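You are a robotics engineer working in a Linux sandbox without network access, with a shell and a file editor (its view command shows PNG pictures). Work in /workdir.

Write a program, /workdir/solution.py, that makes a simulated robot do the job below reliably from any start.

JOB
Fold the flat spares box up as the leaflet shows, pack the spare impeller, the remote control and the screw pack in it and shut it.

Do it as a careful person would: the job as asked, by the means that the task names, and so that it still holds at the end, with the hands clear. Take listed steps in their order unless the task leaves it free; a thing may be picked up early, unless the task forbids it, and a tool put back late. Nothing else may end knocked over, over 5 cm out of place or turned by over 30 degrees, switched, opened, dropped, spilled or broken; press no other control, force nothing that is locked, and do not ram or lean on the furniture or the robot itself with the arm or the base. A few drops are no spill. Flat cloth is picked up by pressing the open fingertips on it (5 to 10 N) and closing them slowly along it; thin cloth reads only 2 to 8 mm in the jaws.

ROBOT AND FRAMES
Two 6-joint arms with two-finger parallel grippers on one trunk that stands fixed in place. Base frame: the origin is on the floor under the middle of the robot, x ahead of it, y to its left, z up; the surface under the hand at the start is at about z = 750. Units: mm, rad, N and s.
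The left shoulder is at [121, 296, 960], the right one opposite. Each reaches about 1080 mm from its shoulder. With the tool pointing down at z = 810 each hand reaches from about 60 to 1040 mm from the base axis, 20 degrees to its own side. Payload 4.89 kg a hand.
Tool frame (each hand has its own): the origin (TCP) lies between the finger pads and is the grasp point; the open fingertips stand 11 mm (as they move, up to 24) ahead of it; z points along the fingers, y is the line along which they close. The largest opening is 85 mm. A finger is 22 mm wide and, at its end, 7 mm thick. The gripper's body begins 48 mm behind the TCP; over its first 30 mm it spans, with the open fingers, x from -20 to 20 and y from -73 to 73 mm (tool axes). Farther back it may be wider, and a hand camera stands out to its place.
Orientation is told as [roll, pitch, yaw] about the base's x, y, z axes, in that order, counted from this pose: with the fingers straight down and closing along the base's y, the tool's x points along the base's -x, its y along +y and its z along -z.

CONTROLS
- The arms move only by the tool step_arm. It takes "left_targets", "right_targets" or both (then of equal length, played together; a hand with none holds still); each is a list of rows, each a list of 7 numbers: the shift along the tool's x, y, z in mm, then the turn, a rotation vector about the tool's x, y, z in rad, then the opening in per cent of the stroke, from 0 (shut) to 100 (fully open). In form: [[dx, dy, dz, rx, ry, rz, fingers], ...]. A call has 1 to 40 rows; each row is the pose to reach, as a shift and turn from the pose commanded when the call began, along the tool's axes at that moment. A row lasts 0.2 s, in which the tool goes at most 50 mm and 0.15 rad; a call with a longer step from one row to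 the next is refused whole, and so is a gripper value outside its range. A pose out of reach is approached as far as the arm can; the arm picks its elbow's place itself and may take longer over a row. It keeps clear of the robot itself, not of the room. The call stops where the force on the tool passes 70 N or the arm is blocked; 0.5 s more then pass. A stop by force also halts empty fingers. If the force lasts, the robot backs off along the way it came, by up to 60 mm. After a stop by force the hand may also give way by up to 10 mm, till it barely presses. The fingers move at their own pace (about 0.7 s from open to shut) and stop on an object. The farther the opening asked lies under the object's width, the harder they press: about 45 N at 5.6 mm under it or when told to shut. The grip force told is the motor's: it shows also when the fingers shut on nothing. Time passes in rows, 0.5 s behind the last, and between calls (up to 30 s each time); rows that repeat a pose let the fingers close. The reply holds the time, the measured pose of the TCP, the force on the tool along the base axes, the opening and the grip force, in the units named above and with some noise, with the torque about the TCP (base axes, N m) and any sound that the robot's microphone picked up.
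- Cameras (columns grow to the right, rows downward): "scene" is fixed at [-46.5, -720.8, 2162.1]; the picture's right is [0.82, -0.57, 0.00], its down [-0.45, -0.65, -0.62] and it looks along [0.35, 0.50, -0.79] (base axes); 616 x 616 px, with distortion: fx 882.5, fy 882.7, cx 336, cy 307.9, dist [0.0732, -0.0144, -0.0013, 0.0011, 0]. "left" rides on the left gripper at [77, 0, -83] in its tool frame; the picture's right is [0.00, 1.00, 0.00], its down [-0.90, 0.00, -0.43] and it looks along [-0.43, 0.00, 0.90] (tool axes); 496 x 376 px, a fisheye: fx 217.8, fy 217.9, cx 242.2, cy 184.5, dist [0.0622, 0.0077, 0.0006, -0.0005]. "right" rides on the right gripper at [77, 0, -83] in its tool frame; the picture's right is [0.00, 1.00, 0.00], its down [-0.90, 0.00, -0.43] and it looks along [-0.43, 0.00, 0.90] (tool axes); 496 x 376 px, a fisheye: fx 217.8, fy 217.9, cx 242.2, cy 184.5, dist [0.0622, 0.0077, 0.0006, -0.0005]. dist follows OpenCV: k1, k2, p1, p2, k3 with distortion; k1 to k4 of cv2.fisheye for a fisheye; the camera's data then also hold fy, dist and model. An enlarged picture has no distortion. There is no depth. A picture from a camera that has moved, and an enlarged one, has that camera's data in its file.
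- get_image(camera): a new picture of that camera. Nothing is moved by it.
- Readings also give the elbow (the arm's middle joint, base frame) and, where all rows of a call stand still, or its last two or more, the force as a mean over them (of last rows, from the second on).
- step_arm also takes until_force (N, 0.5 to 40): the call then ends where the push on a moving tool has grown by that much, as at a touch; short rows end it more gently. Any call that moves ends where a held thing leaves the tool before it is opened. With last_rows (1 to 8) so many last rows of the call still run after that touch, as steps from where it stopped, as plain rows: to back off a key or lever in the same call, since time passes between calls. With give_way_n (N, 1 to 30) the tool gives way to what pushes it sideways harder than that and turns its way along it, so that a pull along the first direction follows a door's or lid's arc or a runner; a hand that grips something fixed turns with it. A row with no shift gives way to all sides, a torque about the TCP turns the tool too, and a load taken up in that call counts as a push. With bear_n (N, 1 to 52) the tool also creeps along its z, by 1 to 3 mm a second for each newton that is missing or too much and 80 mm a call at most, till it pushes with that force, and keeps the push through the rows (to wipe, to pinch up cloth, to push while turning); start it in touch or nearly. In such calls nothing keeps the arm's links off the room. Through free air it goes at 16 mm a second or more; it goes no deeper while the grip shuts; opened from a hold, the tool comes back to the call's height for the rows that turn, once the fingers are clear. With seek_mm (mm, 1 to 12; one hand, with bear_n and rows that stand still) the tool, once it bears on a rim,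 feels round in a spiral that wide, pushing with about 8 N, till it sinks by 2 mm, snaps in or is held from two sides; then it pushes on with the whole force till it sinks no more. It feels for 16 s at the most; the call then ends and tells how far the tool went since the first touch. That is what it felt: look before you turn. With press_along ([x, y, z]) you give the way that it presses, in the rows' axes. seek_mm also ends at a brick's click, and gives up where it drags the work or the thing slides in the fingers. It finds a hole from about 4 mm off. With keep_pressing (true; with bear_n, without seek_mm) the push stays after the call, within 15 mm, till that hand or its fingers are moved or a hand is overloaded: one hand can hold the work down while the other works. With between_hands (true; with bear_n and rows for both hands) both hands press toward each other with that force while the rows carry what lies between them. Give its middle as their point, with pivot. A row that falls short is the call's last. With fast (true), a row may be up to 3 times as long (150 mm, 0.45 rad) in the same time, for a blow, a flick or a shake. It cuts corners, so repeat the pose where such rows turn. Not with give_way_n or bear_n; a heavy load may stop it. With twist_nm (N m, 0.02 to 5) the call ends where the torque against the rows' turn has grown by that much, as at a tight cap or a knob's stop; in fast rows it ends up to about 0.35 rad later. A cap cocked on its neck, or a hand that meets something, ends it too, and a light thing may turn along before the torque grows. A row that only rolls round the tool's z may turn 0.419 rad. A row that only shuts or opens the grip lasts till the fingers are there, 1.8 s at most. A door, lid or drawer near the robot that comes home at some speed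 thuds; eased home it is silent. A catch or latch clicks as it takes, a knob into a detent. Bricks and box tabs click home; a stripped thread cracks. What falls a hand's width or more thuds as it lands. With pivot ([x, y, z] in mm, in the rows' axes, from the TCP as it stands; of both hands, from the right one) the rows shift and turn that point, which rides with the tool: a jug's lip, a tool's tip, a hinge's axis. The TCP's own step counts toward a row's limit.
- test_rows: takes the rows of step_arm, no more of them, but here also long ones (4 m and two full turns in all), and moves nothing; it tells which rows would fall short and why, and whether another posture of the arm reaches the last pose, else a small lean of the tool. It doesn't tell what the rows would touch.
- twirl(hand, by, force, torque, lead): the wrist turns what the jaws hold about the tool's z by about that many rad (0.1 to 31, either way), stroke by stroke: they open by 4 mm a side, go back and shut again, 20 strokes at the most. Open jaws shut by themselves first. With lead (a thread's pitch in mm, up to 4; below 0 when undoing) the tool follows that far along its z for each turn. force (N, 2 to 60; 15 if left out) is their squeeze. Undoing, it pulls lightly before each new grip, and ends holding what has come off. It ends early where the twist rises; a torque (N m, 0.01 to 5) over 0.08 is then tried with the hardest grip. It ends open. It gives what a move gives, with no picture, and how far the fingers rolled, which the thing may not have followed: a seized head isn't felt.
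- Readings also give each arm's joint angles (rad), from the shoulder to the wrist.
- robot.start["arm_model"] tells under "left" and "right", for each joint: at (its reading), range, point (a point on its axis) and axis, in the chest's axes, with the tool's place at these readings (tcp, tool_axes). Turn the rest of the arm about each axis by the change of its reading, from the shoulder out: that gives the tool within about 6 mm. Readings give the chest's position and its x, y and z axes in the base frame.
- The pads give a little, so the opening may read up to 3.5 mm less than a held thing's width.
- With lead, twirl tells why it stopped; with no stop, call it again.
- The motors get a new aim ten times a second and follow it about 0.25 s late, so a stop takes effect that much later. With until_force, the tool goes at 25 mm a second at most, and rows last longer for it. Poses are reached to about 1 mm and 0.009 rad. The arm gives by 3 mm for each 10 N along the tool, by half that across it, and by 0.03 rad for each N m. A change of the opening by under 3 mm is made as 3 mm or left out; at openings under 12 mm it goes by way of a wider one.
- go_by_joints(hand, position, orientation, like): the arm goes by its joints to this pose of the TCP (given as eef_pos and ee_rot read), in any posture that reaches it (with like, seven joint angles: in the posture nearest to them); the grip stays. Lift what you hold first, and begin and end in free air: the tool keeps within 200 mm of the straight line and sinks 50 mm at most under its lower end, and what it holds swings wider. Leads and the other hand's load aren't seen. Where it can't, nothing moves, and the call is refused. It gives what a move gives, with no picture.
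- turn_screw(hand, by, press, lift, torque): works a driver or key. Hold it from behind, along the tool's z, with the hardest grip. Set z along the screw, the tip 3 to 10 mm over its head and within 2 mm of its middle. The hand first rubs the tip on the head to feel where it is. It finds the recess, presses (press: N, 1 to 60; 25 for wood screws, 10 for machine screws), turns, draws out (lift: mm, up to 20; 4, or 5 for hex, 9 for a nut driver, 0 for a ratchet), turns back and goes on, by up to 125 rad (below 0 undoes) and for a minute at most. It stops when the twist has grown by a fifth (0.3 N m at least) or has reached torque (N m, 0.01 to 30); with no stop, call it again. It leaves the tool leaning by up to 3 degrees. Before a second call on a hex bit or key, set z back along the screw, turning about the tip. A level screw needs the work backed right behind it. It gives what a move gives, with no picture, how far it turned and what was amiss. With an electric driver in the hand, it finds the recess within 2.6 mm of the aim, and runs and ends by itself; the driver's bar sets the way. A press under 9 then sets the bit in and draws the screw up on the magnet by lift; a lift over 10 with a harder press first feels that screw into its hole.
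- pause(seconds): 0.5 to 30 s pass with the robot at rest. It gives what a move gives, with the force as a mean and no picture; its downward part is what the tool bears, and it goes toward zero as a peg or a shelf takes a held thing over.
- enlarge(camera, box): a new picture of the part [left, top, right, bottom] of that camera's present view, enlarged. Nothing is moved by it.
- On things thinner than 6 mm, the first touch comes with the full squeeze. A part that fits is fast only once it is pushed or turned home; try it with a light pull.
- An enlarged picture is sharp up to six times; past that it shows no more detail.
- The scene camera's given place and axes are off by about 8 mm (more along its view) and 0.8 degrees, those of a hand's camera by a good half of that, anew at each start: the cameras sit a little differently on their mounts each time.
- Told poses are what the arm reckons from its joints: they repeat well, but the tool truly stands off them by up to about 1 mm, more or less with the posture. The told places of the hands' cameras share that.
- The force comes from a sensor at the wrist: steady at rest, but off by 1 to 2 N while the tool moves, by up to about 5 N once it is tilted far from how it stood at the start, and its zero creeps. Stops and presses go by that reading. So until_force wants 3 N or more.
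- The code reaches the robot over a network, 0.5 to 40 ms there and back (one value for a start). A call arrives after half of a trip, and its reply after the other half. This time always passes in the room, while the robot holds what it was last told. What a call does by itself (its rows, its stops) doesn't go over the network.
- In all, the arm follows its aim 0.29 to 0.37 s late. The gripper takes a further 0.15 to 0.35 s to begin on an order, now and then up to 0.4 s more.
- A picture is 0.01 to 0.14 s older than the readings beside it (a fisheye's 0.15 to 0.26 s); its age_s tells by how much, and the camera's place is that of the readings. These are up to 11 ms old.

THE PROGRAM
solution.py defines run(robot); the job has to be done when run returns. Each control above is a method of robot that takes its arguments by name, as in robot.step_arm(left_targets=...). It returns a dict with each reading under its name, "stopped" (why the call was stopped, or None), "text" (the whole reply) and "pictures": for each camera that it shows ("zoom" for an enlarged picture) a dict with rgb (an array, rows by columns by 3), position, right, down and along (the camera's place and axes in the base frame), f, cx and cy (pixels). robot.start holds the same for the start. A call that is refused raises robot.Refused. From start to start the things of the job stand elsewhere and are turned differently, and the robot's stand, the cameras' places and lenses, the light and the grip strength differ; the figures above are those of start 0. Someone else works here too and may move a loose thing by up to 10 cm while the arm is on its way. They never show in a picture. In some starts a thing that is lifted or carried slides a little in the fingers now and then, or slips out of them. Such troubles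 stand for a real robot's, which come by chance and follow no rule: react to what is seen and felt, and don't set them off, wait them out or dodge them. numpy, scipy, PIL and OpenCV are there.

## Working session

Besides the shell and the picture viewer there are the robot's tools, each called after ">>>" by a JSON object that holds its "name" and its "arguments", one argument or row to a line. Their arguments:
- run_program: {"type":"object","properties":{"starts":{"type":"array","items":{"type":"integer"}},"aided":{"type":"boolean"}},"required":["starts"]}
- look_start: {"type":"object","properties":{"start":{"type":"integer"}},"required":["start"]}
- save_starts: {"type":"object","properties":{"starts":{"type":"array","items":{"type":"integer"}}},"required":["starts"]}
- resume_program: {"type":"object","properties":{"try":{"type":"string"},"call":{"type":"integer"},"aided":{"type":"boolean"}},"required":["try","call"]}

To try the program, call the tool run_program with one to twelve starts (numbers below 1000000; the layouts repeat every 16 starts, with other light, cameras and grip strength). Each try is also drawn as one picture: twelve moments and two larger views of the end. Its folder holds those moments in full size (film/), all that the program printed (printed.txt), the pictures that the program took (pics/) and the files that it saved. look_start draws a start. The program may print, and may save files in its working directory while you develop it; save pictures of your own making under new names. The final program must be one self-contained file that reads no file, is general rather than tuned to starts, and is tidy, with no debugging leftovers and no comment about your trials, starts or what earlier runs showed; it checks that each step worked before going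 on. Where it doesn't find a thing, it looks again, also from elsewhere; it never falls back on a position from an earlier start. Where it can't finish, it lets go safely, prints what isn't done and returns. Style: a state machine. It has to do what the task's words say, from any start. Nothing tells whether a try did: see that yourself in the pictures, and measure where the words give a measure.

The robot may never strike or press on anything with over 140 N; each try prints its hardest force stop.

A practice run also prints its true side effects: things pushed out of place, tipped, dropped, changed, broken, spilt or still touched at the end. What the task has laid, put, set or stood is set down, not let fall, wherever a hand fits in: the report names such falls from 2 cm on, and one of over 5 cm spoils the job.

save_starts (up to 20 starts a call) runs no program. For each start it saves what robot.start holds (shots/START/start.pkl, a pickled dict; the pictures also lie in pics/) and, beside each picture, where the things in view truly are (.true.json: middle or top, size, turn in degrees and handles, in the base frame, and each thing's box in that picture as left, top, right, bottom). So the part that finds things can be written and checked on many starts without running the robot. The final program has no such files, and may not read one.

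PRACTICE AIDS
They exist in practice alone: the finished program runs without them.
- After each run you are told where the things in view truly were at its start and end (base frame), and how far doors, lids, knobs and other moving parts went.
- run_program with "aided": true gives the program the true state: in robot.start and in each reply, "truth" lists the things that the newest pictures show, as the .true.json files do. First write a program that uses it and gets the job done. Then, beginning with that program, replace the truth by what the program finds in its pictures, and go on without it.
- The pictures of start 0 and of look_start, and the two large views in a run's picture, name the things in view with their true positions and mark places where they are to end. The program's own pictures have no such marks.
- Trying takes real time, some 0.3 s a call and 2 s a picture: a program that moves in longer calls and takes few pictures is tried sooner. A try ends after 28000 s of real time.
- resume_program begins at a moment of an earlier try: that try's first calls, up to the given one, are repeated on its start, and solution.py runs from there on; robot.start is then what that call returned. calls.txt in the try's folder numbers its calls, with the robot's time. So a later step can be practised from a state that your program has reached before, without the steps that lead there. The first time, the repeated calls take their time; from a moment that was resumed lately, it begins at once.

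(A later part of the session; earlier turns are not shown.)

```bash
cd /workdir && cat src/c_robot.py
```

```text
# ---------------------------------------------------------------- moving

FINGERS_DOWN = np.diag([-1.0, 1.0, -1.0])
STROKE = 85.0
FINGER_HALF = 11.0      # half a finger's width


def attitude(stance):
    """Tool axes for a stance: the heading of the hand's camera, the hand's lean toward x and y."""
    heading, lean_x, lean_y = stance
    lean = Rotation.from_rotvec(np.radians([-lean_y, lean_x, 0])).as_matrix()
    return lean @ spin(heading - 180) @ FINGERS_DOWN


def tip_ahead(gap):
    """How far the fingertips stand ahead of the TCP; they swing back as they open."""
    return 23.6 - 0.96 * (math.sqrt(57 ** 2 - 5.5 ** 2) - math.sqrt(57 ** 2 - (gap / 2 - 5.5) ** 2))


def padded(path, count):
    return (path + path[-1:] * count)[:count]


class Pose(NamedTuple):
    """The middle between the fingertips, the stance and the opening. None keeps what was."""
    tip: np.ndarray = None
    stance: np.ndarray = None
    gap: float = None

    def frame(self):
        axes = attitude(self.stance)
        return self.tip - axes[:, 2] * tip_ahead(self.gap), axes

    def raised(self, height):
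        return self._replace(tip=self.tip + height * UP)


class Arm:
    """One arm's kinematics, and its bulk as balls."""

    JOINTS = [0, 1, 3, 4, 5, 6]     # the readings that belong to a joint

    def __init__(self, model, chest):
        self.zero = np.array(model['at'])[self.JOINTS]
        self.points = np.array(model['point'], float)[self.JOINTS] + chest
        self.axes = np.array(model['axis'], float)[self.JOINTS]
        self.axes /= np.linalg.norm(self.axes, axis=1)[:, None]
        self.tcp = np.array(model['tcp'], float) + chest
        self.tool = Rotation.from_matrix(np.array(model['tool_axes']).T).as_matrix()

    def radius(self, point):
        """A point's distance from the axis about which the whole arm swings."""
        return np.linalg.norm((point - self.points[0])[:2])

    def forward(self, joints):
        turn, shift, points, axes = np.eye(3), np.zeros(3), [], []
        turns = Rotation.from_rotvec(self.axes * (joints - self.zero)[:, None]).as_matrix()
        for point, axis, own in zip(self.points, self.axes, turns):
            points.append(turn @ point + shift)
            axes.append(turn @ axis)
            shift, turn = shift + turn @ (point - own @ point), turn @ own
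        return np.array(points), np.array(axes), turn @ self.tcp + shift, turn @ self.tool

    def solve(self, joints, pose):
        """The joint angles for a pose, starting from those given, or None if it is out of reach."""
        goal, goal_axes = pose.frame()
        for _ in range(30):
            points, axes, tcp, tool = self.forward(joints)
            error = np.append(goal - tcp, 300 * Rotation.from_matrix(goal_axes @ tool.T).as_rotvec())
            if np.linalg.norm(error) < 0.5:
                return joints if joints[2] > 0.3 and abs(joints[5]) < 3.03 else None
            jacobian = np.vstack([np.cross(axes, tcp - points).T, 300 * axes.T])
            step = np.linalg.solve(jacobian.T @ jacobian + 25 * np.eye(6), jacobian.T @ error)
            joints = joints + step * min(1, 0.3 / np.abs(step).max())
        return None

    def beads(self, joints, gap):
        """Rows of x, y, z and radius."""
        def unit(vector):
            return vector / np.linalg.norm(vector)

        p, _, tcp, tool = self.forward(joints)
        x, y, z = tool.T
        wrist, elbow = tcp - 242 * z, p[2] + 138 * unit(p[1] - p[0])
        links, knuckles, pad = y * (45 + gap / 8), y * (12 + gap / 2), y * (3 + gap / 2)
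        rods = [(p[1], elbow, 55), (elbow, p[2], 62), (p[2], p[3], 45),
                (p[3] - 15 * unit(p[4] - p[3]), p[4], 45), (p[4] - 15 * unit(wrist - p[4]), wrist, 45),
                (wrist - 15 * z, tcp - 125 * z, 43),
                (tcp - 120 * z + 30 * x, tcp - 99 * z + 80 * x, 22),
                (tcp - 112 * z - 42 * x, tcp - 92 * z - 42 * x, 18),
                (tcp - 70 * z - links, tcp - 70 * z + links, 24),
                (tcp - 30 * z - knuckles, tcp - 30 * z + knuckles, 19),
                (tcp - 20 * z + pad, tcp + 8 * z + pad, 12), (tcp - 20 * z - pad, tcp + 8 * z - pad, 12)]
        return np.concatenate([np.linspace((*a, radius), (*b, radius), 12) for a, b, radius in rods])


class Hand:
    """One hand and the pose that it was last sent to."""

    def __init__(self, rig, name, lowest_heading):
        self.rig, self.name, self.lowest_heading = rig, name, lowest_heading
        self.arm = Arm(rig.reply['arm_model'][name], np.array(rig.reply['chest position'], float))
        self.mount = np.zeros(6)
        self.pose = Pose(gap=min(STROKE, self.reading('opening')))
        self.sync()

    def reading(self, key):
        return np.array(self.rig.reply[f'{self.name}_{key}'], float)

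    @property
    def force(self):
        return self.reading('force')

    @property
    def joints(self):
        return self.reading('joint angles')[Arm.JOINTS]

    def measured(self):
        axes = Rotation.from_euler('xyz', self.reading('ee_rot')).as_matrix() @ FINGERS_DOWN
        back = -axes[:, 2]
        lean = back[:2] * math.degrees(math.acos(min(1, back[2]))) / max(1e-9, math.hypot(*back[:2]))
        upright = Rotation.from_rotvec(np.radians([-lean[1], lean[0], 0])).as_matrix().T @ axes[:, 0]
        heading = (math.degrees(math.atan2(upright[1], upright[0])) - self.lowest_heading) % 360 + self.lowest_heading
        return Pose(self.reading('eef_pos') - back * tip_ahead(self.pose.gap), np.array([heading, *lean]), self.pose.gap)

    def sync(self):
        """Take the pose measured as the one commanded, as the robot does after a stop."""
        self.pose = self.measured()

    def path(self, *ways, speed=40, turn=7, dwell=0):
        """One pose for each row: straight from way point to way point, then standing still."""
        now, rows = self.pose, []
        for way in ways:
            way = way if isinstance(way, Pose) else Pose(way)
            goal = Pose(*(old if new is None else np.array(new, float) for old, new in zip(now, way)))
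            length = max(np.linalg.norm(goal.tip - now.tip) / speed, np.linalg.norm(goal.stance - now.stance) / turn)
            count = max(1, math.ceil(length - 1e-6))
            rows += [Pose(*(a + (b - a) * i / count for a, b in zip(now, goal))) for i in range(1, count + 1)]
            now = goal
        return rows + [now] * dwell

    def go(self, *ways, **pace):
        self.rig.play({self: self.path(*ways, **pace)})

    def touch(self, *ways, force=3, speed=2):
        """Move until the hand meets something; tells whether it did."""
        return not self.rig.play({self: self.path(*ways, speed=speed)}, until_force=force)

    def press(self, force):
        """Bear straight down, and go on doing so while the other hand works."""
        down = attitude(self.pose.stance).T @ -UP
        self.rig.play({self: self.path(dwell=2)}, bear_n=force, keep_pressing=True, press_along=down.tolist())

    @property
    def gripping(self):
        return self.reading('finger_force') > 8 and self.reading('opening') > 8

    def grip(self, width):
        """Close the fingers just enough to hold a thing of about that width, letting it settle between them."""
        for gap in np.arange(width - 2.5, width - 16, -3.5):
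            for _ in range(2):
                with suppress(Slip):
                    self.go(Pose(gap=gap))
            self.rig.pause(0.5)
            if self.gripping:
                return
        raise Trouble('the fingers close on nothing')

    def let_up(self, shift=110 * UP):
        self.go(self.pose.tip + shift)
        self.sync()

    def look(self):
        self.rig.pause(0.5)
        return View(self.rig.robot.get_image(camera=self.name)['pictures'][self.name], self.mount)


class Rig:
    """Both hands. Each move is first checked against the other arm and the room."""

    def __init__(self, robot):
        self.robot, self.reply, self.room, self.clicks = robot, robot.start, None, 0
        self.left, self.right = Hand(self, 'left', -50), Hand(self, 'right', 35)

    def pause(self, seconds):
        self.reply = self.robot.pause(seconds=seconds)

    def clearances(self, beads):
        a, b = beads.values()
        apart = np.linalg.norm(a[:, None, :3] - b[:, :3], axis=2) - a[:, None, 3] - b[:, 3]
        return np.array([apart.min(), *(self.room.clearance(own) if self.room else np.inf for own in (a, b))])

    def objection(self, paths, apart=3):
        """Why the hands can't follow these paths, or None."""
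        joints = {hand: hand.joints for hand in (self.left, self.right)}
        beads = {hand: hand.arm.beads(joints[hand], hand.pose.gap) for hand in joints}
        least = np.minimum(self.clearances(beads) - 2, (apart, 3, 3))
        for i in range(max(map(len, paths.values()))):
            for hand, path in paths.items():
                pose = path[min(i, len(path) - 1)]
                joints[hand] = hand.arm.solve(joints[hand], pose)
                if joints[hand] is None:
                    return f'a place is out of the {hand.name} hand\'s reach'
                beads[hand] = hand.arm.beads(joints[hand], pose.gap)
            if (self.clearances(beads) < least).any():
                return 'an arm would come too near the other, a wall or the leaflet'
        return None

    def play(self, paths, **options):
        """Run the paths together. Tells whether they ran to their end, or met the touch asked for."""
        objection = self.objection(paths)
        if objection:
            raise Trouble(objection)
        count = max(map(len, paths.values()))
        size = math.ceil(count / math.ceil(count / 40))
        for first in range(0, count, size):
            part = {hand: padded(path, count)[first:first + size] for hand, path in paths.items()}
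            targets = {f'{hand.name}_targets': self.rows(hand.pose, poses) for hand, poses in part.items()}
            try:
                self.reply = self.robot.step_arm(**targets, **options)
            except self.robot.Refused as refusal:
                raise Trouble(f'a move was refused: {refusal}') from refusal
            stopped, text = self.reply['stopped'], self.reply['text']
            self.clicks += text.count('click')
            for hand, poses in part.items():
                hand.pose = poses[-1]
                if stopped or 'bear_n' in options:
                    hand.sync()
            if 'out of reach' in text and any(np.linalg.norm(hand.measured().tip - hand.pose.tip) > 8 for hand in part):
                raise Trouble('a hand has fallen short of its aim')
            if stopped and 'as was asked' not in stopped:
                raise (Slip if 'left the tool' in stopped else Trouble)(stopped)
            if stopped:
                return False
        return True

    @staticmethod
    def rows(start, poses):
        origin, axes = start.frame()
        rows = []
        for pose in poses:
            tcp, tool = pose.frame()
            turn = Rotation.from_matrix(axes.T @ tool).as_rotvec()
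            rows.append([*((tcp - origin) @ axes).tolist(), *turn.tolist(), min(100.0, float(pose.gap) * 100 / STROKE)])
        return rows
```

```bash
cd /workdir && sed -n 1,280p src/d_job.py
```

```text
# ---------------------------------------------------------------- ways of the hands

HOLD_FORCE = 28
RELEASE = 7         # mm that the fingers open beyond a spare's width to let it go
SLIDE_DEPTH = 1.1   # mm that a sliding fingertip is aimed under the table: less and it climbs, more and it judders
PINCH = 7.8         # mm that a fingertip is set past a card edge to lift it by friction, about 18 N


class Nook(NamedTuple):
    """A shut hand in the nook behind an ear of the flat blank, turned by quarters against it."""
    hand: Hand
    sx: int
    sy: int
    quarters: int

    def pose(self, place, outward=0, height=0):
        """The pose when the blank's middle is at that place.

        Far out, the hand leans straight over the blank, so that the edge that pushes is its lowest.
        """
        spots = ((131, 146), (134, 150.3)) if self.sy > 0 else ((114.2, 145.5), (110.2, 149.5))
        x, y = np.add(spots[self.quarters % 2], outward * np.array([0.9, 0.45])) * (self.sx, self.sy)
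        tip = np.array([*place[:2], TABLE_Z]) + spin(place[2]) @ (x, y - BLANK_MIDDLE, height)
        lean = np.clip((self.hand.arm.radius(tip) - 897) / 4, 0, 20)
        stance = np.array([place[2] + 90 * self.quarters, *(-self.sx * lean * polar(place[2]))])
        return Pose(tip + UP * shut_fingers_extent(stance, -UP), stance, 0)

    def height(self, place):
        return self.hand.measured().tip[2] - self.pose(place).tip[2]


class Edge:
    """The free edge of a panel that lies flat, worked with the pad of the outer finger.

    Places are given by u, the distance out from the crease, and by their height.
    """

    def __init__(self, job, hand, crease, outward, length, heading, gap):
        self.hand, self.box, self.length, self.gap = hand, job.box, length, gap
        self.crease, self.outward = np.array([*crease, 0.0]), np.array([*outward, 0.0])
        self.stance = self.box.stance(heading, *(6.5 * self.outward[:2]))
        closing = attitude(self.stance)[:, 1]
        self.to_middle = -closing * np.sign(closing @ self.box.way(*self.outward)) * gap / 2
        self.felt_u, self.felt_z = 0.0, 0.9

    def at(self, u, z):
        spot = self.crease + self.outward * (u + self.felt_u) + UP * (z + self.felt_z)
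        return Pose(self.box.point(*spot) + self.to_middle, self.stance, self.gap)

    def crack(self, angle):
        """Lift the edge off the table far enough for the crease to yield; end with the finger before it."""
        hand, length = self.hand, self.length
        hand.go(self.at(length + 8, 100), self.at(length + 8, 8))
        if not hand.touch(self.at(length + 8, -6)):
            raise Trouble('the table was not felt')
        self.felt_z = self.box.local(hand.measured().tip - self.to_middle)[2]
        if abs(self.felt_z) > 3:
            raise Trouble('something lies beside the panel')
        free = hand.force
        hand.go(self.at(length + 8, -SLIDE_DEPTH), self.at(length - 6, -SLIDE_DEPTH), self.at(length - 6, -0.8), speed=3)
        self.felt_u = np.clip((hand.force - free) @ self.box.way(*self.outward) / 2.3 - 6, -6, 4)

        def arc(a):
            return self.at((length - PINCH) * cosd(a) + 1.5 * sind(a), (length - 0.7 * PINCH) * sind(a) - 0.8)

        hand.go(arc(0), dwell=1)
        hand.go(*map(arc, np.arange(3, angle + 1, 3)), dwell=4)
        hand.go(*map(arc, np.arange(angle, 16, -8)), self.at(length + 5, 10), self.at(length + 5, 0.5), speed=10)

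    def behind(self, angle):
        """The finger behind the panel, 10 mm short of its edge."""
        if angle <= 90:
            u = self.length * cosd(angle) + 1.5 * sind(angle) - np.interp(angle, [12, 35, 60], [5, 4, 0])
            return self.at(u, max(0.5, self.length * sind(angle) - 10))
        radius = self.length - 11
        return self.at(radius * cosd(angle) + 1.5 * sind(angle), 1 + radius * sind(angle) - 1.5 * cosd(angle))

    def fold(self, now, over, seconds):
        """Bend the panel from the angle it has now to `over`, and keep it there while the crease sets."""
        hand = self.hand
        if now < 30:
            self.crack(33)
            hand.go(self.behind(12), speed=4, dwell=1)
            hand.go(*map(self.behind, np.linspace(15, 45, 11)))
            first = 49
        else:
            first = min(now - 15, 60)
            hand.go(self.behind(first).raised(70), self.behind(first))
        hand.go(*map(self.behind, np.linspace(first, over, 20)))
        hand.rig.pause(seconds)
        back = max(45, 0.67 * over - 20)
        clear = self.length * cosd(back) + 14
        hand.go(*map(self.behind, np.linspace(over, back, 5)), self.at(clear, self.length - 8), self.at(clear, 110))


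class Grasp(NamedTuple):
    """One of a spare's grips, the spare's turn, and the hand's lean across and along the closing line."""
    spare: Spare
    grip: tuple
    turn: float
    pitch: float
    roll: float

    @property
    def heading(self):
        return self.turn + self.grip[2] - 90

    @property
    def width(self):
        return self.grip[3]

    def pose(self, place):
        gap = min(STROKE, self.width + 16)
        stance = np.array([self.heading, *(self.pitch * polar(self.heading) + self.roll * polar(self.heading - 90))])
        height = max(6, 2.5 + FINGER_HALF * sind(abs(self.pitch)) + gap / 2 * sind(abs(self.roll)))
        touch = np.array([*place[:2], TABLE_Z]) + spin(self.turn) @ (*self.grip[:2], 13)
        along = attitude(stance)[:, 2]
        return Pose(touch + along * (height - 13) / along[2], stance, gap)


def finger_points(pose):
    """Points (x, y) that cover the ends of the open fingers."""
    offsets = [(x, side * (pose.gap / 2 + y), 0) for side in (-1, 1) for x in (-11, 0, 11) for y in (0, 7, 14)]
    return (pose.tip + np.array(offsets) @ attitude(pose.stance).T)[:, :2]


def overhang(points, low, high):
    return max(0, np.max(low - points), np.max(points - high))


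def on_inner_wall(front, curl, radius):
    """y and z on the inner wall's outer face, with the front wall raised and its end curled by so much."""
    point = np.array([-HALF_Y, CARD / 2])
    for length, angle in ((WALL, front), (WALL_TOP, front + curl / 2), (radius, front + curl)):
        point = point + length * polar(180 - angle)
    return point + CARD / 2 * polar(270 - angle)


def on_lid(back, lid, radius):
    """y and z on the lid's outer face, for these angles of the back wall's and the lid's crease."""
    return (HALF_Y, CARD / 2) + WALL * polar(back) + radius * polar(back + lid) + CARD / 2 * polar(back + lid - 90)


def shut_fingers_extent(stance, way):
    """How far the ends of the shut fingers stand out from their middle in that direction."""
    corners = [(sx * x, sy * y, -z) for x, y, z in ((11, 7, 0), (7, 12.5, 6.5)) for sx in (1, -1) for sy in (1, -1)]
    return (np.array(corners) @ attitude(stance).T @ way).max()


def sweep(name, angles, others=()):
    return [{name: angle, **dict(others)} for angle in angles]


# ---------------------------------------------------------------- the job

class Job:
    """The state machine. A state looks at what there is to do, does it and checks the result.

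    A state that fails raises Trouble; the hands then withdraw and the state is entered anew.
    """

    ATTEMPTS = 5

    def __init__(self, robot):
        self.rig = Rig(robot)
        self.left, self.right = self.rig.left, self.rig.right
        self.box, self.holder, self.spares = None, None, list(SPARES)
        self.states = [
            ('finding the flat box', self.survey),
            ('lining the flat box up', self.line_up),
            ('the side walls', self.fold_sides),
            ('the front ears', self.fold_front_ears),
            ('the front wall', self.raise_front_wall),
            ('locking the inner wall', self.lock_inner_wall),
            ('the back ears', self.fold_back_ears),
            ('the lid flap', self.fold_flap),
            ('the lid wings', self.fold_wings),
            ('the back wall', self.raise_back_wall),
            ('packing one spare', partial(self.pack, 1)),
            ('packing a second spare', partial(self.pack, 2)),
            ('packing the third spare', partial(self.pack, 3)),
            ('shutting the lid', self.shut),
        ]

    def run(self):
        state, failures = 0, 0
        while state < len(self.states):
            name, step = self.states[state]
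            try:
                if failures and self.box:
                    self.find_box()
                step()
                state, failures = state + 1, 0
            except Trouble as trouble:
                print(f'{name}: {trouble}')
                failures += 1
                self.withdraw()
                if failures == self.ATTEMPTS:
                    print('Not done:', ', '.join(name for name, _ in self.states[state:]))
                    return
        self.withdraw()
        print('The box is folded, packed and shut.')

    # -- shared moves

    def withdraw(self):
        """Take both hands up and to their own sides. One may have to wait for the other."""
        self.holder = None
        for hand in (self.left, self.right, self.left):
            with suppress(Trouble):
                self.rise(hand)
        for hand, y in ((self.left, 230), (self.right, -330), (self.left, 230)):
            with suppress(Trouble):
                hand.go(Pose((620, y, 1020), (180, 0, 0), 0))

    @staticmethod
    def rise(hand):
        hand.sync()
        height = hand.pose.tip[2] - TABLE_Z
        if height < 130:
            hand.let_up(-attitude(hand.pose.stance)[:, 2] * 30)
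            hand.let_up(UP * (130 - height))

    def hold(self, hand, name, spot, stance):
        """Press the box onto the table at a spot, and leave the hand pressing."""
        if self.holder and self.holder[1] == name:
            return
        self.release()
        target = self.box.point(*spot)
        hand.go(Pose(target + UP * max(50, 110 - spot[2]), stance, 0), target + UP * 12)
        if not hand.touch(target - 8 * UP) or abs(hand.measured().tip[2] - target[2]) > 9:
            raise Trouble('the box is not where it was seen')
        hand.press(HOLD_FORCE)
        self.holder = hand, name

    def hold_floor_back(self):
        self.hold(self.right, 'floor back', (0, 45, 6), self.box.stance(180, 0, 35))

    def hold_wall_top(self):
        spot = (0, -79.5 + FINGER_HALF * cosd(45), 56 + FINGER_HALF * sind(45))
        self.hold(self.left, 'wall top', spot, self.box.stance(90, 0, -45))

    def release(self):
        if self.holder:
            (hand, _), self.holder = self.holder, None
            hand.let_up()

    def inspect(self, hand, spot, heading=180, guesses=({},)):
        """Look at the box from a spot over it, choose among guesses at its angles and refine them."""
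        for shift in ((0, 0, 0), (-25, 0, 45)):
            hand.go(Pose(self.box.point(*np.add(spot, shift)), self.box.stance(heading), 0))
            view = hand.look()
            box, agreement = fit_box([view], self.box.bent(likeliest(view, self.box, guesses)))
            if agreement < 0.85:
                box = search_box([view], box, range(-45, 46, 3), 120)
                box, agreement = fit_box([view], box.bent(likeliest(view, box, guesses)))
            if agreement >= 0.85:
                self.box = box
                return view
        raise Trouble('the box does not look as expected')

    def find_box(self):
        """Search for the box with both cameras from where they are. Tells whether it is seen clearly."""
        views = [hand.look() for hand in (self.left, self.right)]
        box, agreement = fit_box(views, search_box(views, self.box, range(0, 360, 4), 300))
        if agreement > 0.7:
            self.box = box
        return agreement > 0.85

    def angle(self, name):
        return self.box.angles[name]

    # -- states

    def survey(self):
        """Look the table over with both hands: find the blank, true the cameras on it, map the room."""
        views = [hand.look() for hand in (self.left, self.right)]
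        for left, right in (
                (Pose((700, 330, 1000), (180, 0, 0), 0), Pose((700, 0, 1000), (180, 0, 0), 0)),
                (Pose((800, 340, 980), (180, -15, 0)), Pose((640, 40, 960), (270, 0, -10))),
```

```bash
cd /workdir && sed -n 281,540p src/d_job.py
```

```text
                (Pose((700, 300, 980), (180, 0, 0)), Pose((700, -330, 1000), (180, 0, 0))),
                (Pose((640, -20, 960), (90, 0, 10)), Pose((640, -380, 980), (220, 0, 0))),
                (Pose((680, 110, 980), (180, 0, 0)), Pose((640, -200, 980), (180, 0, -15)))):
            self.rig.play({self.left: self.left.path(left), self.right: self.right.path(right)})
            views += [hand.look() for hand in (self.left, self.right)]
        blank = search_box(views, Box(650, 50, 0), range(0, 360, 4), 300)
        blank, agreement = fit_box(views, blank, [self.left.mount, self.right.mount], (12, 8, 4, 2, 2))
        if agreement < 0.85:
            raise Trouble('the flat box is not seen clearly')
        self.box, self.rig.room = blank, Room(views, blank)

    def line_up(self):
        """Slide the blank to where both hands can work on it, its front wall to the robot's left."""
        room = self.rig.room
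        goal = Box(max(room.near + 190, min(620, room.row_end.min() - 225)), max(-120, room.right + 390), 180)
        for _ in range(6):
            if not self.find_box():
                raise Trouble('the flat box is lost from sight')
            if np.linalg.norm(goal.origin - self.box.origin) < 15 and abs(goal.yaw - self.box.yaw) < 3:
                return
            self.slide(*self.plan_slide(goal))
        raise Trouble('the flat box does not follow the fingers')

    def plan_slide(self, goal):
        """The way for the blank that keeps farthest from other things, and the nooks to take it by."""
        room = self.rig.room
        start, end = (np.array([*box.point(0, BLANK_MIDDLE, 0)[:2], box.yaw]) for box in (self.box, goal))
        turn, mean = end[2] - start[2], (start[2] + end[2]) / 2
        rim = np.concatenate([tween([*panel[3], panel[3][0]], 4) for panel in PANELS.values()]) - (0, BLANK_MIDDLE)
        routes = []
        for x, y, early, late in product(range(500, 801, 50), range(-260, 61, 40), (0, 0.2), (0.8, 1)):
            keys = np.array([start, (x, y, start[2] + early * turn), (x, y, start[2] + late * turn), end])
            spots = np.array([rim @ spin(yaw)[:2, :2].T + middle for *middle, yaw in tween(keys, 8)])
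            squeeze = np.maximum(0, 25 - room.grid.read(room.spacing, spots).min(1)) ** 2
            if x > room.near + 185:
                routes.append((squeeze.sum() + np.abs(np.diff(keys[:, :2], axis=0)).sum() / 5, keys))
        cages = [(Nook(self.left, sx, sy, round((160 - mean) / 90)), Nook(self.right, -sx, 1, round((200 - mean) / 90)))
                 for sy in (-1, 1) for sx in (NEAR, FAR)]
        cages.sort(key=lambda cage: sum(np.abs(nook.pose(start).stance[1:]).sum() for nook in cage))
        for _, keys in sorted(routes, key=lambda route: route[0]):
            steps = np.ceil(np.abs(np.diff(keys, axis=0) / (6, 6, 2)).max(1)).astype(int)
            places = [start] + [place for a, b, n in zip(keys, keys[1:], steps) for place in tween([a, b], n)]
            for cage in cages:
                leads = [nook.hand.path(nook.pose(start, 11, 100)) for nook in cage]
                count = max(map(len, leads))
                paths = {nook.hand: padded(lead, count) + [*map(nook.pose, places), nook.pose(end, 8, 160)]
                         for nook, lead in zip(cage, leads)}
                cramped = min(hand.arm.radius(pose.tip) for hand in paths for pose in paths[hand][count:]) < 450
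                if not cramped and not self.rig.objection(paths, apart=20):
                    return places, cage
        raise Trouble('there is no way to slide the flat box')

    def slide(self, places, cage):
        """Cage the blank between two fingertips that run on the table; stop if one climbs onto the card."""
        def move(poses, **pace):
            self.rig.play({nook.hand: nook.hand.path(*poses(nook), **pace) for nook in cage})

        move(lambda nook: [nook.pose(places[0], 11, 100)])
        planned = self.box
        if not self.find_box() or np.abs(self.box.place - planned.place).max() > 4:
            return
        move(lambda nook: [nook.pose(places[0], 11, 8)])
        aim = {}
        for nook in cage:
            if not nook.hand.touch(nook.pose(places[0], 11, -5)):
                raise Trouble('the table was not felt')
            aim[nook] = nook.height(places[0]) - SLIDE_DEPTH
        move(lambda nook: [nook.pose(places[0], out, aim[nook]) for out in (11, 0)], speed=4)
        for first in range(1, len(places), 10):
            stretch = places[first:first + 10]
            move(lambda nook: [nook.pose(place, 0, aim[nook]) for place in stretch])
            heights = {nook: nook.height(stretch[-1]) for nook in cage}
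            if any(heights[nook] > aim[nook] + SLIDE_DEPTH + 1.8 for nook in cage):
                break
            aim = {nook: min(heights[nook] - SLIDE_DEPTH, aim[nook] + 0.3) for nook in cage}
        move(lambda nook: [nook.pose(stretch[-1], 8, height) for height in (2, 160)])

    def fold_panel(self, name, look, edge, over, seconds, enough, also=()):
        """Fold a panel with the right hand till it rests at `enough` degrees at least."""
        guesses = sweep(name, range(0, 50, 4)) + sweep(name, range(50, 111, 4), also)
        for extra in (0, 3, 6, None):
            self.inspect(self.right, *look, guesses)
            if self.angle(name) >= enough:
                return
            if extra is not None:
                Edge(self, self.right, *edge).fold(self.angle(name), over + extra, seconds + extra)
        raise Trouble(f'the {name} springs back to {self.angle(name):.0f} degrees')

    def fold_sides(self):
        self.left.go(Pose(self.box.point(0, -140, 140), self.box.stance(150), 0))
        self.right.go(Pose(self.box.point(0, 200, 150), self.box.stance(270), 0))
        for sx, side in SIDE_NAME.items():
            if self.angle(f'{side} side') < 80:
                self.hold(self.left, f'floor for {side}', (-sx * 60, -25, 6), self.box.stance(180, 0, -28))
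                splayed = {f'{side} {end} ear': -12 for end in ('front', 'back')}
                self.fold_panel(f'{side} side', ((0, 60, 190), 270), ((sx * HALF_X, 20), (sx, 0), WALL, 270, 40),
                                156, 7, 80, splayed)
                self.right.go(self.box.point(0, 200, 170))
        self.release()
        self.left.go(Pose(self.box.point(-35, -170, 170), self.box.stance(180)))

    def fold_ears(self, hand, sy, end, over):
        """Sweep both ears of one end inward with the shut fingers."""
        names = {sx: f'{side} {end} ear' for sx, side in SIDE_NAME.items()}
        guesses = [dict(zip(names.values(), angles)) for angles in product((-12, 84), repeat=2)]
        for attempt in range(3):
            self.inspect(hand, (-35, sy * 100, 190), 180, guesses)
            straight = [sx for sx in names if self.angle(names[sx]) < 45]
            if not straight:
                return
            for sx in straight if attempt < 2 else ():
                self.fold_ear(hand, sx, sy, over)
        raise Trouble('an ear still stands out')

    def fold_ear(self, hand, sx, sy, over):
        box, stance = self.box, self.box.stance(180)

        def behind(angle, clear=0):
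            along, normal = np.array([-sx * sind(angle), sy * cosd(angle), 0]), np.array([sx * cosd(angle), sy * sind(angle), 0])
            offset = shut_fingers_extent(stance, box.way(*normal)) + CARD / 2 + clear
            spot = (sx * (HALF_X + 1.3), sy * EAR_Y, 18) + along * np.interp(angle, [40, 110], [46, 34]) + normal * offset
            return Pose(box.point(*spot), stance, 0)

        hand.go(behind(-12, 12).raised(80), behind(-12, 12))
        hand.go(*map(behind, np.linspace(-12, 90, 14)))
        hand.go(*map(behind, np.linspace(90, over, 10)))
        self.rig.pause(6)
        hand.go(*map(behind, np.linspace(over, 65, 9)), behind(65).raised(80))

    def fold_front_ears(self):
        self.hold_floor_back()
        self.fold_ears(self.left, -1, 'front', 140)

    def inspect_front(self):
        guesses = [{'front wall': 0, 'wall top': curl / 4, 'inner wall': curl} for curl in (0, 14)]
        for top, inner in ((4, 14), (30, 50), (81, 98)):
            guesses += sweep('front wall', range(15, 91, 5), {'wall top': top, 'inner wall': inner})
        self.inspect(self.left, (-35, -110, 190), 180, guesses)

    def raise_front_wall(self):
        """Lift the inner wall's edge and carry it up till the front wall has stood upright."""
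        self.hold_floor_back()
        self.inspect_front()
        if self.angle('front wall') > 30:
            return
        box, hand, gap = self.box, self.left, 36
        edge = Edge(self, hand, (0, -138), (0, -1), 54.7, 180, gap)
        edge.crack(48)

        def outer_finger(y, z, lean):
            return Pose(box.point(0, *((y, z) + gap / 2 * polar(lean))), box.stance(180, 0, -lean), gap)

        def behind(front, curl, pinch, lean):
            if front + curl < 90 + lean:
                y, z = on_inner_wall(front, curl, INNER) + (pinch, 0) - 10 * polar(90 + lean)
            else:
                y, z = on_inner_wall(front, curl, INNER - 10)
            return outer_finger(y - edge.felt_u, max(z, 0.5) + edge.felt_z, lean)

        keys = [(0, 11, 3, 6.5), (6, 22, 3, 6.5), (15, 35, 3, 6.5), (30, 42, 2, 6.5),
                (50, 42, 0, 10), (70, 40, 0, 18), (86, 38, 0, 22)]
        way = [behind(*key) for key in tween(keys, 5)]
        hand.go(behind(*keys[0]), speed=4, dwell=1)
        hand.go(*way)
        self.rig.pause(2)
        hand.go(*way[-2:-12:-2], outer_finger(-150, 95, 20), outer_finger(-170, 115, 20), Pose(gap=0))
        self.inspect_front()
        if self.angle('front wall') < 30:
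            raise Trouble('the front wall has not come up')

    def square_side(self, sx):
        """Push a side wall upright, or its ear would catch under the inner wall."""
        def beside(x, z):
            return self.box.point(sx * x, -55, z)

        self.left.go(Pose(beside(135, 130), self.box.stance(180), 0), beside(135, 44), beside(122, 44))
        self.left.go(beside(113.5, 44), speed=4, dwell=2)
        self.left.go(beside(124, 44), speed=2)
        self.left.go(beside(130, 44), beside(130, 140))

    def lock_inner_wall(self):
        """Roll the inner wall over the ears and stroke it down till its tabs drop into the slots."""
        self.hold_floor_back()
        for sx in (NEAR, FAR):
            self.square_side(sx)
        box, hand, clicks = self.box, self.left, self.rig.clicks

        def at(y, z):
            return Pose(box.point(0, y, z), box.stance(90), 0)

        hand.go(box.point(-100, -175, 140))
        hand.go(at(-178, 100), speed=25)
        free = hand.force
        hand.go(at(-155, 82), at(-120, 92), at(-85, 95), at(-64, 92), speed=10)
        hand.go(at(-63, 84), at(-66, 75), at(-71, 65), at(-73, 60), speed=3)
        hand.go(at(-55, 59), at(-38, 57), speed=4)
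        roll = [(-64, 55.5) + radius * polar(-angle) + CARD / 2 * polar(90 - angle)
                for angle, radius in ((15, 29), (30, 31), (45, 33), (60, 33), (70, 33), (80, 33), (90, 33))]
        hand.go(*(at(*spot) for spot in roll), speed=3)
        for push, stroke in ((3, 0), (9, 0), *((10 + down / 4, down) for down in (6, 12, 15, 18, 21, 24))):
            hand.go(at(*(roll[-1] - (push, stroke))), speed=3)
            if np.linalg.norm(hand.force - free) > 50:
                break
        hand.go(at(-45, 20), at(-35, 70), at(-70, 130), speed=12)
        self.inspect_front()
        if self.angle('front wall') < (80 if self.rig.clicks > clicks else 87):
            raise Trouble('the tabs have not locked')
        self.box = self.box.bent({'wall top': 83, 'inner wall': 97, 'left front ear': 90, 'right front ear': 90})
        self.release()
        self.right.go(Pose(self.box.point(0, 200, 150), self.box.stance(180)))

    def fold_back_ears(self):
        self.hold_wall_top()
        self.fold_ears(self.right, 1, 'back', 145)
        self.right.go(self.box.point(0, 330, 150))

    def fold_flap(self):
        """The flap is left springy, for it is its push on the inner wall that keeps the lid shut."""
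        self.hold(self.left, 'lid', (0, 148, 8), self.box.stance(90, 0, -31))
        self.fold_panel('lid flap', ((-35, 280, 180), 180), ((0, FLAP_Y), (0, 1), FLAP, 180, 40), 116, 3, 52)

    def fold_wings(self):
        """The wings are to rest past upright, so that they find their own way in between the sides."""
        for sx, side in SIDE_NAME.items():
            if self.angle(f'{side} lid wing') < 87:
                self.right.go(Pose(self.box.point(0, 340, 170), self.box.stance(270), 0))
                self.hold(self.left, f'lid for {side}', (-sx * 50, 200, 6), self.box.stance(180, 0, -28))
                self.fold_panel(f'{side} lid wing', ((0, 270, 200), 270), ((sx * LID_X, 245), (sx, 0), WING, 270, 40),
                                161, 7, 87)
        self.right.go(self.box.point(0, 340, 170))

    def raise_back_wall(self):
        """Take the lid by its flap and swing it upright, which creases the back wall."""
        self.hold_wall_top()
        look = (-35, 250, 260), 180, [{'back wall': angle, 'lid': angle / 15} for angle in range(0, 61, 3)]
        self.inspect(self.right, *look)
        if self.angle('back wall') > 20:
            return
        box, hand, flap = self.box, self.right, self.angle('lid flap') + 1

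        def on_flap(angle, gap, out=22):
            spot = (HALF_Y, CARD / 2) + (WALL + LID + 1) * polar(angle) + out * polar(angle + flap)
            return Pose(box.point(0, *spot), box.stance(180, 0, 90 - angle - flap), gap)

        now = self.angle('back wall')
        hand.go(on_flap(now, 36, 110), on_flap(now, 36))
        hand.go(on_flap(now, 0))
        hand.go(*(on_flap(angle, 0) for angle in np.linspace(now + 2, 88, 30)))
        self.rig.pause(3)
        hand.go(*(on_flap(angle, 0) for angle in np.linspace(88, 42, 10)))
        hand.go(on_flap(42, 36))
        hand.go(on_flap(42, 36, 80))
        self.inspect(self.right, *look)
        if self.angle('back wall') < 20:
            raise Trouble('the back wall has not come up')
```

```bash
cd /workdir && cat src/e_pack.py; cat dev/tail.py; cat dev/mk.py; cat dev/t6.py; cat dev/snaps.py; cat dev/lg.sh
```

```text
    def pack(self, count):
        """Fetch spares till so many of them are seen in the box."""
        self.release()
        self.right.go(Pose(self.box.point(0, 330, 270), self.box.stance(180), 0))
        for _ in range(4):
            seen = find_spares(self.inspect(self.left, (-45, -10, 180)), Grid.around(self.box.origin, 110, 2))
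            packed = {name: shapes for name, shapes in seen.items() if self.box.contains(np.concatenate(shapes).mean(0))}
            if len(packed) >= count:
                return
            spare = next(spare for spare in self.spares if spare.name not in packed)
            self.fetch(spare, sum(packed.values(), []))
        raise Trouble(f'the {spare.name} does not get into the box')

    def seek(self, spare):
        for x, y, z, lean in ((760, 290, 960, -15), (900, 370, 900, -25), (600, 330, 960, -15), (900, 150, 900, -25),
                              (760, 60, 960, -15), (560, 60, 960, 0), (760, -200, 980, -15), (540, -200, 980, 0)):
            pose = Pose(np.array([x, y, z]), np.array([180, lean, -5]), 0)
            if not self.rig.objection({self.left: self.left.path(pose)}):
                self.left.go(pose)
                place = find_spare(self.left.look(), spare, self.rig.room.top)
                if place is not None:
                    return place
        raise Trouble(f'the {spare.name} is not in sight')

    def choose_grasp(self, spare, place, obstacles=()):
        """The most upright grasp that the arm can reach and that leaves the fingers room."""
        crowded, options = crowding(place, [*obstacles, self.box.footprint()]), []
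        for grip, turn, pitch, roll in product(spare.grips, range(-360, 361, spare.symmetry), range(-42, 43, 6), range(-18, 19, 6)):
            grasp = Grasp(spare, grip, place[2] + turn, pitch, roll)
            pose = grasp.pose(place)
            camera = pose.tip + attitude(pose.stance) @ (77, 0, -106)
            if 10 < pose.stance[0] < 305 and camera[2] > TABLE_Z + 45:
                awkward = abs(pitch) + abs(roll) * pose.gap / 15 + abs(pose.stance[0] - 180) / 15
                options.append((awkward + 15 * spare.grips.index(grip), grasp, pose))
        for _, grasp, pose in sorted(options, key=lambda option: option[0]):
            if not crowded(finger_points(pose)) and not self.rig.objection({self.left: self.left.path(pose.raised(60), pose)}):
                return grasp
        self.spares.sort(key=lambda other: other is spare)
        raise Trouble(f'the {spare.name} is out of reach or hemmed in')

    def choose_spot(self, grasp, packed):
        """The pose for setting a spare down in the box, clear of the others, the walls, the wings and the flap."""
        box, crowded, options = self.box, crowding(self.box.origin, packed), []
        for heading in (box.yaw, box.yaw - 90):
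            turned = grasp._replace(turn=grasp.turn + heading - grasp.heading)
            place = np.array([*box.origin[:2], turned.turn])
            pose = turned.pose(place)._replace(gap=grasp.width + RELEASE)
            outline = np.concatenate([tween([*shape, shape[0]], 6) for shape in grasp.spare.footprint(place)])
            knuckles = [pose.tip + attitude(pose.stance) @ (x, y * (pose.gap / 2 + 29), -49) for x in (-15, 15) for y in (-1, 1)]
            spans = box.local(np.array(knuckles))[:, :2], (outline - box.origin[:2]) @ box.axes[:2, :2]
            points = np.concatenate([outline, finger_points(pose)])
            for spot in product(range(-60, 61, 3), repeat=2):
                outside = overhang(spans[0] + spot, (-100, -73), (100, 80)) + overhang(spans[1] + spot, (-90, -63), (90, 72))
                shift = box.way(*spot, 0)
                cost = 100 * outside + 5 * crowded(points + shift[:2]) + math.dist(spot, grasp.spare.spot)
                options.append((cost, pose._replace(tip=pose.tip + shift, gap=None)))
        return min(options, key=lambda option: option[0])[1]

    def come_over(self, spare):
        """Bring the open hand over a spare, till a look from there shows that it has stayed in its place."""
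        hand, place, others = self.left, self.seek(spare), []
        for _ in range(5):
            above = self.choose_grasp(spare, place, others).pose(place).raised(60)
            hand.go(above)
            view = hand.look()
            place = find_spare(view, spare, Grid.around(place, 180, 2))
            if place is None:
                place = self.seek(spare)
                continue
            seen = find_spares(view, Grid.around(place, 130, 2))
            others = sum((shapes for name, shapes in seen.items() if name != spare.name), [])
            grasp = self.choose_grasp(spare, place, others)
            if np.linalg.norm(grasp.pose(place).raised(60).tip - above.tip) < 15:
                return grasp, place
        raise Trouble(f'the {spare.name} does not stay in its place')

    def fetch(self, spare, packed):
        """Carry a spare low over the table and set it down in the box.

        One that could only be reached at a slant is set down before the box, to be taken anew.
        """
        hand, box = self.left, self.box
        grasp, place = self.come_over(spare)
        start = grasp.pose(place)
        height, front = start.tip[2] - TABLE_Z, box.point(0, -175, 0)
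        out = np.array([min(start.tip[0], self.rig.room.row_end.min() - 90), *start.tip[1:]]) + 30 * UP
        if math.hypot(grasp.pitch, grasp.roll) > 15:
            end = Pose(front + height * UP, start.stance)
            way = [out, end.raised(30)]
        else:
            end = self.choose_spot(grasp, packed)
            before = box.point(box.local(end.tip)[0], -145, height)
            way = [out, Pose(front + (height + 30) * UP, end.stance), before + 68 * UP, end.raised(68)]
        hand.go(start.raised(32))
        if hand.touch(start, force=5, speed=5) and hand.measured().tip[2] - start.tip[2] > 3:
            raise Trouble('a finger has come down on something')
        try:
            hand.grip(grasp.width)
            hand.go(start.tip + 30 * UP, speed=10)
            hand.go(*way, speed=30)
            if not hand.gripping:
                raise Slip(f'the {spare.name} has slipped out')
            hand.touch(end, force=4, speed=5)
        except Trouble:
            if hand.gripping:
                hand.touch(np.append(hand.pose.tip[:2], start.tip[2]), force=4, speed=5)
            raise
        finally:
            hand.go(Pose(gap=grasp.width + RELEASE))
        hand.go(hand.pose.raised(100), speed=20)

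    def behind_lid(self, back, lid, radius, lean, heading=270, clear=0):
        """The shut right hand behind the lid: under its end while it is low, else against its face."""
        stance, angle = self.box.stance(heading, 0, lean), back + lid
        if angle < 90 - lean:
            spot = on_lid(back, lid, LID + 1.4) + (FINGER_HALF + clear) * polar(-lean)
            spot -= np.interp(angle, [30, 70], [28, 21]) * polar(90 - lean)
        else:
            normal = polar(angle - 90)
            spot = on_lid(back, lid, radius) + normal * (clear + shut_fingers_extent(stance, self.box.way(0, *normal)))
        return Pose(self.box.point(0, *spot), stance, 0)

    def astride(self, lid, gap=62, lean=None):
        """One finger on the lid, the other behind the back wall as a stop for the box."""
        spot = on_lid(90, lid + 4.5, 52)    # a little further, for the finger's give
        if lean is None:
            lean = math.degrees(math.acos((HALF_Y + CARD / 2 - spot[0]) / gap))
        return Pose(self.box.point(0, *(spot + gap / 2 * polar(-lean))), self.box.stance(180, 0, lean), gap)

    def before_flap(self, lid, way, radius, clear=0):
        """The shut left hand on the flap's outer face; way is the flap's direction in the y-z plane."""
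        spot = on_lid(90, lid, LID) - CARD / 2 * polar(lid) + radius * polar(way) + clear * polar(way - 90)
        return Pose(self.box.point(0, *(spot - FINGER_HALF * polar(25))), self.box.stance(90, 0, -25), 0)

    def inspect_lid(self):
        guesses = [{'back wall': 89, 'lid': 91, 'lid flap': 88}]
        guesses += sweep('lid', range(64, 85, 4), {'back wall': 89, 'lid flap': 75})
        guesses += [{'back wall': back, 'lid': lid, 'lid flap': 63} for back in range(24, 91, 6) for lid in (2, 14, 26, 38, 50, 62)]
        self.inspect(self.right, (-45, 170, 280), 180, guesses)
        return self.angle('back wall') + self.angle('lid') > 174

    def shut(self):
        """The right hand tips the lid over, and the left tucks the flap in behind the inner wall."""
        left, right = self.left, self.right
        self.hold_wall_top()
        if self.inspect_lid():
            return self.release()
        box, start = self.box, min(30, self.angle('back wall') - 1)
        right.go(self.behind_lid(start, 0, 0, 35, 270, 30).raised(130), self.behind_lid(start, 0, 0, 35, 270, 30))
        right.go(self.behind_lid(start, 0, 0, 35, 270, 5), speed=8)
        right.go(*(self.behind_lid(*key) for key in
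                   tween([(start, 0, 132, 35), (50, 2, 132, 28), (70, 6, 132, 18), (88, 10, 132, 15)], 6)))
        right.go(*(self.behind_lid(*key) for key in tween(
            [(88, 10, 132, 15, 270), (90, 17, 95, 20, 270), (90, 25, 60, 25, 270), (90, 42, 55, 30, 225), (90, 57, 52, 30, 180)], 7)))
        right.go(*(self.astride(52.5, gap, 30) for gap in np.linspace(12, 62, 12)), dwell=2)
        right.go(self.astride(52.5), turn=2)

        self.holder = None
        left.let_up(box.way(0, -8, 16))
        left.go(box.point(0, -135, 85))
        self.rig.play({right: right.path(self.astride(64), speed=2),
                       left: left.path(self.before_flap(64, 203, 60, 10), self.before_flap(64, 203, 35, 10), speed=20)})
        left.go(*(self.before_flap(64, way, 35) for way in np.linspace(213, 260, 12)))
        keys = tween([(64, 260, 35), (73, 266, 27), (79, 268, 16)], 6)
        self.rig.play({right: [self.astride(key[0]) for key in keys], left: [self.before_flap(*key) for key in keys]})
        left.go(box.point(0, -100, 72), box.point(0, -150, 120))
        free = right.force[2]
        for lid in (83, 87, 90):
            right.go(self.astride(lid), speed=2)
            if right.force[2] - free > 12:
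                break
        self.rig.pause(6)
        right.go(right.pose.tip + box.way(0, 6, 12), speed=2)
        right.go(right.pose.tip + box.way(0, 110, 60), box.point(0, 250, 280))
        self.rig.pause(3)
        if not self.inspect_lid():
            raise Trouble('the lid has sprung open')


def run(robot):
    Job(robot).run()

# ---- dev only
import pickle, traceback
np.set_printoptions(precision=1,suppress=True,linewidth=170)
LOG=open('log.txt','w'); _print=print; TR={}; NS=[0]
def print(*a): _print(*a,file=LOG); LOG.flush()
ab=lambda n:''.join(w[0] for w in n.split()) if ' ' in n else n
def _wrap(c,n):
    def deco(f):
        old=getattr(c,n); setattr(c,n,lambda *a,**k:f(old,*a,**k))
    return deco
@_wrap(Hand,'look')
def _(old,h):
    h.rig.pause(.5); r=h.rig.robot.get_image(camera=h.name); NS[0]+=1
    TR.update({t['name'].replace('flat spares box ',''):t for t in r.get('truth',[])})
    if not globals().get('DRY'): pickle.dump(dict(tag='x',cam=h.name,pic=r['pictures'][h.name],truth=dict(TR),mount=h.mount.copy(),box=None if not JOB[0].box else (JOB[0].box.place,JOB[0].box.angles)),open(f'snap{NS[0]:03d}.pkl','wb'))
    return View(r['pictures'][h.name],h.mount)
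JOB=[None]; SEEN={}
def report(j,tag):
    b=j.box; t=TR.get('flat spares box'); out=[]
    for n,a in b.angles.items():
        ta=TR.get(n,{}).get('now')
        if abs(a-SEEN.get(n,0))>2.5 or (ta is not None and abs(ta-a)>4 and abs(ta-SEEN.get('t'+n,0))>2): out.append(f'{ab(n)}={a:.0f}'+('' if ta is None else f'/{ta:.0f}')); SEEN[n]=a; SEEN['t'+n]=ta or 0
    print(f' {tag} #{NS[0]} t={j.rig.reply["time"]:.0f}',b.place,*([f'err{b.place-[*t["centre"][:2],t["yaw"]%360]}'] if t else []),f'ag{AG[-1]:.2f}',*out)
AG=[0]; _fit=fit_box
def fit_box(*a):
    r=_fit(*a); AG.append(r[1])
    if r[1]<.85: print('   low agreement',round(r[1],2),f'#{NS[0]}')
    return r
_bm=best_match; SC=[0]
def best_match(*a):
    r=_bm(*a); SC.append(r[1]); return r
_fs=find_spare
def find_spare(v,sp,g):
    p=_fs(v,sp,g); t=TR.get(sp.name)
    if p is not None or SC[-1]>1.1: print(f'   {sp.name[:6]} #{NS[0]} {SC[-1]:.2f}',p,*([f'true{t["centre"]} {t["yaw"]} tilt{t["tilt"]}'] if t else []))
    return p
for _n in ('inspect','find_box','survey'):
    @_wrap(Job,_n)
    def _(old,j,*a,_n=_n):
        r=old(j,*a); report(j,_n[:7]); return r
@_wrap(Rig,'play')
def _(old,g,paths,**k):
    t=g.reply['time']
    try: return old(g,paths,**k)
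    except Trouble as e:
        if not str(e).startswith(('an arm','a place')) or 1: print('   play:',str(e)[:60],[(h.name,p[-1].tip,p[-1].stance) for h,p in paths.items()],traceback.extract_stack(limit=5)[0].name)
        raise
    finally:
        if g.reply['time']!=t:
            extra=[l[:160] for l in g.reply['text'].split('\n') if l and not l.startswith(('time','left_','right_','chest','left joints','right joints','truth','stops')) and 'as was asked' not in l]
            if extra: print('   !',*extra)
            if VERB[0] and JOB[0].box: print(f'     t={g.reply["time"]:.0f}',*[f'{h.name[0]} {JOB[0].box.local(h.measured().tip)} F{h.force@JOB[0].box.axes} g{h.reading("opening"):.0f}/{h.reading("finger_force"):.0f}' for h in paths])
VERB=[0]
def run(robot):
    if 'arm_model' not in robot.start: robot.start['arm_model']=MODEL
    j=JOB[0]=Job(robot); names=[n for n,_ in j.states]
    def logged(n,f):
        def g():
            VERB[0]=any(v in n for v in VERBOSE); print(f'== {n} t={j.rig.reply["time"]:.0f} call={CALLS[0]}')
            if j.box and not globals().get('DRY'): pickle.dump(dict(box=(j.box.place,j.box.angles),mounts=(j.left.mount,j.right.mount),room=j.rig.room.__dict__|{'grid':None,'top':None,'spacing':None},poses=(tuple(j.left.pose),tuple(j.right.pose)),holder=j.holder and (j.holder[0].name,j.holder[1]),call=CALLS[0]),open(f'state{names.index(n):02d}.pkl','wb'))
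            f()
        return g
    j.states=[(n,logged(n,f)) for n,f in j.states][FIRST:LAST]
    for m in ('step_arm','pause','get_image'):
        def count(*a,_f=getattr(robot,m),**k): CALLS[0]+=1; return _f(*a,**k)
        setattr(robot,m,count)
    if STATE:
        S=pickle.loads(STATE); j.box=Box(*S['box'][0],S['box'][1]); j.left.mount[:],j.right.mount[:]=S['mounts']
        r=j.rig.room=Room.__new__(Room); r.__dict__.update(S['room']); r.top=Grid((r.near,r.right),(r.far,r.wall),3)
        j.left.pose,j.right.pose=(Pose(*p) for p in S['poses']); j.holder=S['holder'] and (getattr(j,S['holder'][0]),S['holder'][1]); CALLS[0]=S['call']
    try: hook(j); j.run()
    except Exception: print(traceback.format_exc()[-900:])
CALLS=[0]
def hook(j): pass
"""mk.py final | mk.py [first=N last=N verb=a,b run=DIR hook=FILE]"""
import sys,glob,pickle
src=''.join(open(f).read() for f in sorted(glob.glob('/workdir/src/[a-e]_*.py')))
if sys.argv[1:]!=['final']:
    o=dict(a.split('=') for a in sys.argv[1:]); first=int(o.get('first',0)); st=None; model=None
    if 'run' in o:
        st=open(f"/workdir/runs/{o['run']}/state{first:02d}.pkl",'rb').read(); print('resume at call',pickle.loads(st)['call'])
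        model=pickle.load(open(f"/workdir/shots/{int(o['run'].split('start')[1])%16}/start.pkl",'rb'))['arm_model']
    src+=open('/workdir/dev/tail.py').read()+f"FIRST={first}; LAST={o.get('last')}; VERBOSE={[v for v in o.get('verb','').split(',') if v]}\nSTATE={st!r}\nMODEL={model!r}\n"
    if 'hook' in o: src+=open(o['hook']).read()
open('/workdir/solution.py','w').write(src)
exec(open('/workdir/dev/tv.py').read())
def crop(run,n,name,r=90,true=True,place=None):
    s=pickle.load(open(f'/workdir/runs/{run}/snap{n:03d}.pkl','rb')); v=View(s['pic'],s['mount']); t=s['truth'][name]; c=v.pixels(np.array(t['centre'])).astype(int)
    k=400/(2*r); o=c-r; pad=lambda a:np.pad(a,((r,r),(r,r),(0,0)))[c[1]:c[1]+2*r,c[0]:c[0]+2*r]
    im=cv2.resize(pad(s['pic']['rgb']),(400,400),interpolation=cv2.INTER_CUBIC)
    m=np.zeros_like(s['pic']['rgb'])
    for a,col in (('green',(0,120,0)),('card',(140,110,60)),('white',(255,255,255)),('blue',(0,0,255)),('orange',(255,120,0))): m[getattr(v,a)]=col
    sp=[x for x in SPARES if x.name==name][0]
    for pc in sp.placed((*t['centre'][:2],t['yaw']+(90 if 'screw' in name else 0))):
        cv2.polylines(im,[cv2.convexHull(np.int32(np.round((v.pixels(pc+(0,0,t['foot_top_z'][0]-750))-o+.5)*k)))],True,(255,255,0),1)
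    return label(im,f'{run[:3]} {n}'),cv2.resize(pad(m),(400,400),interpolation=cv2.INTER_NEAREST)
if __name__=='__main__':
    A=[crop('047_start10',67,'spare impeller',100),crop('047_start10',48,'spare impeller',80),crop('044_start11',58,'spare impeller',80)]
    sheet([a[0] for a in A]+[a[1] for a in A],3)
import pickle,glob,sys,cv2,numpy as np
def snaps(d): return [dict(pickle.load(open(f,'rb')),n=int(f[-7:-4])) for f in sorted(glob.glob(d+'/snap*.pkl'))]
def sheet(ims,cols=4,out='/workdir/v.png'):
    ims=list(ims); 
    while len(ims)%cols: ims.append(np.zeros_like(ims[0]))
    cv2.imwrite(out,np.vstack([np.hstack(ims[i:i+cols]) for i in range(0,len(ims),cols)])[...,::-1])
def label(im,t):
    im=np.ascontiguousarray(im); cv2.putText(im,t,(5,18),0,.55,(255,255,0),2); return im
if __name__=='__main__':
    S=[s for s in snaps(sys.argv[1]) if s['cam']!='scene' and s['tag']]; a,b=map(int,sys.argv[2:4])
    print(len(S)); sheet([label(s['pic']['rgb'].copy(),f"{s['n']} {s['cam']} {s['tag']}") for s in S[a:b]])
#!/bin/bash
# lg.sh RUN : log without the verbose lines
grep -v "^     t=" /workdir/runs/$1/log.txt | sed 's/array//g; s/  */ /g' | cut -c1-${2:-170}
```

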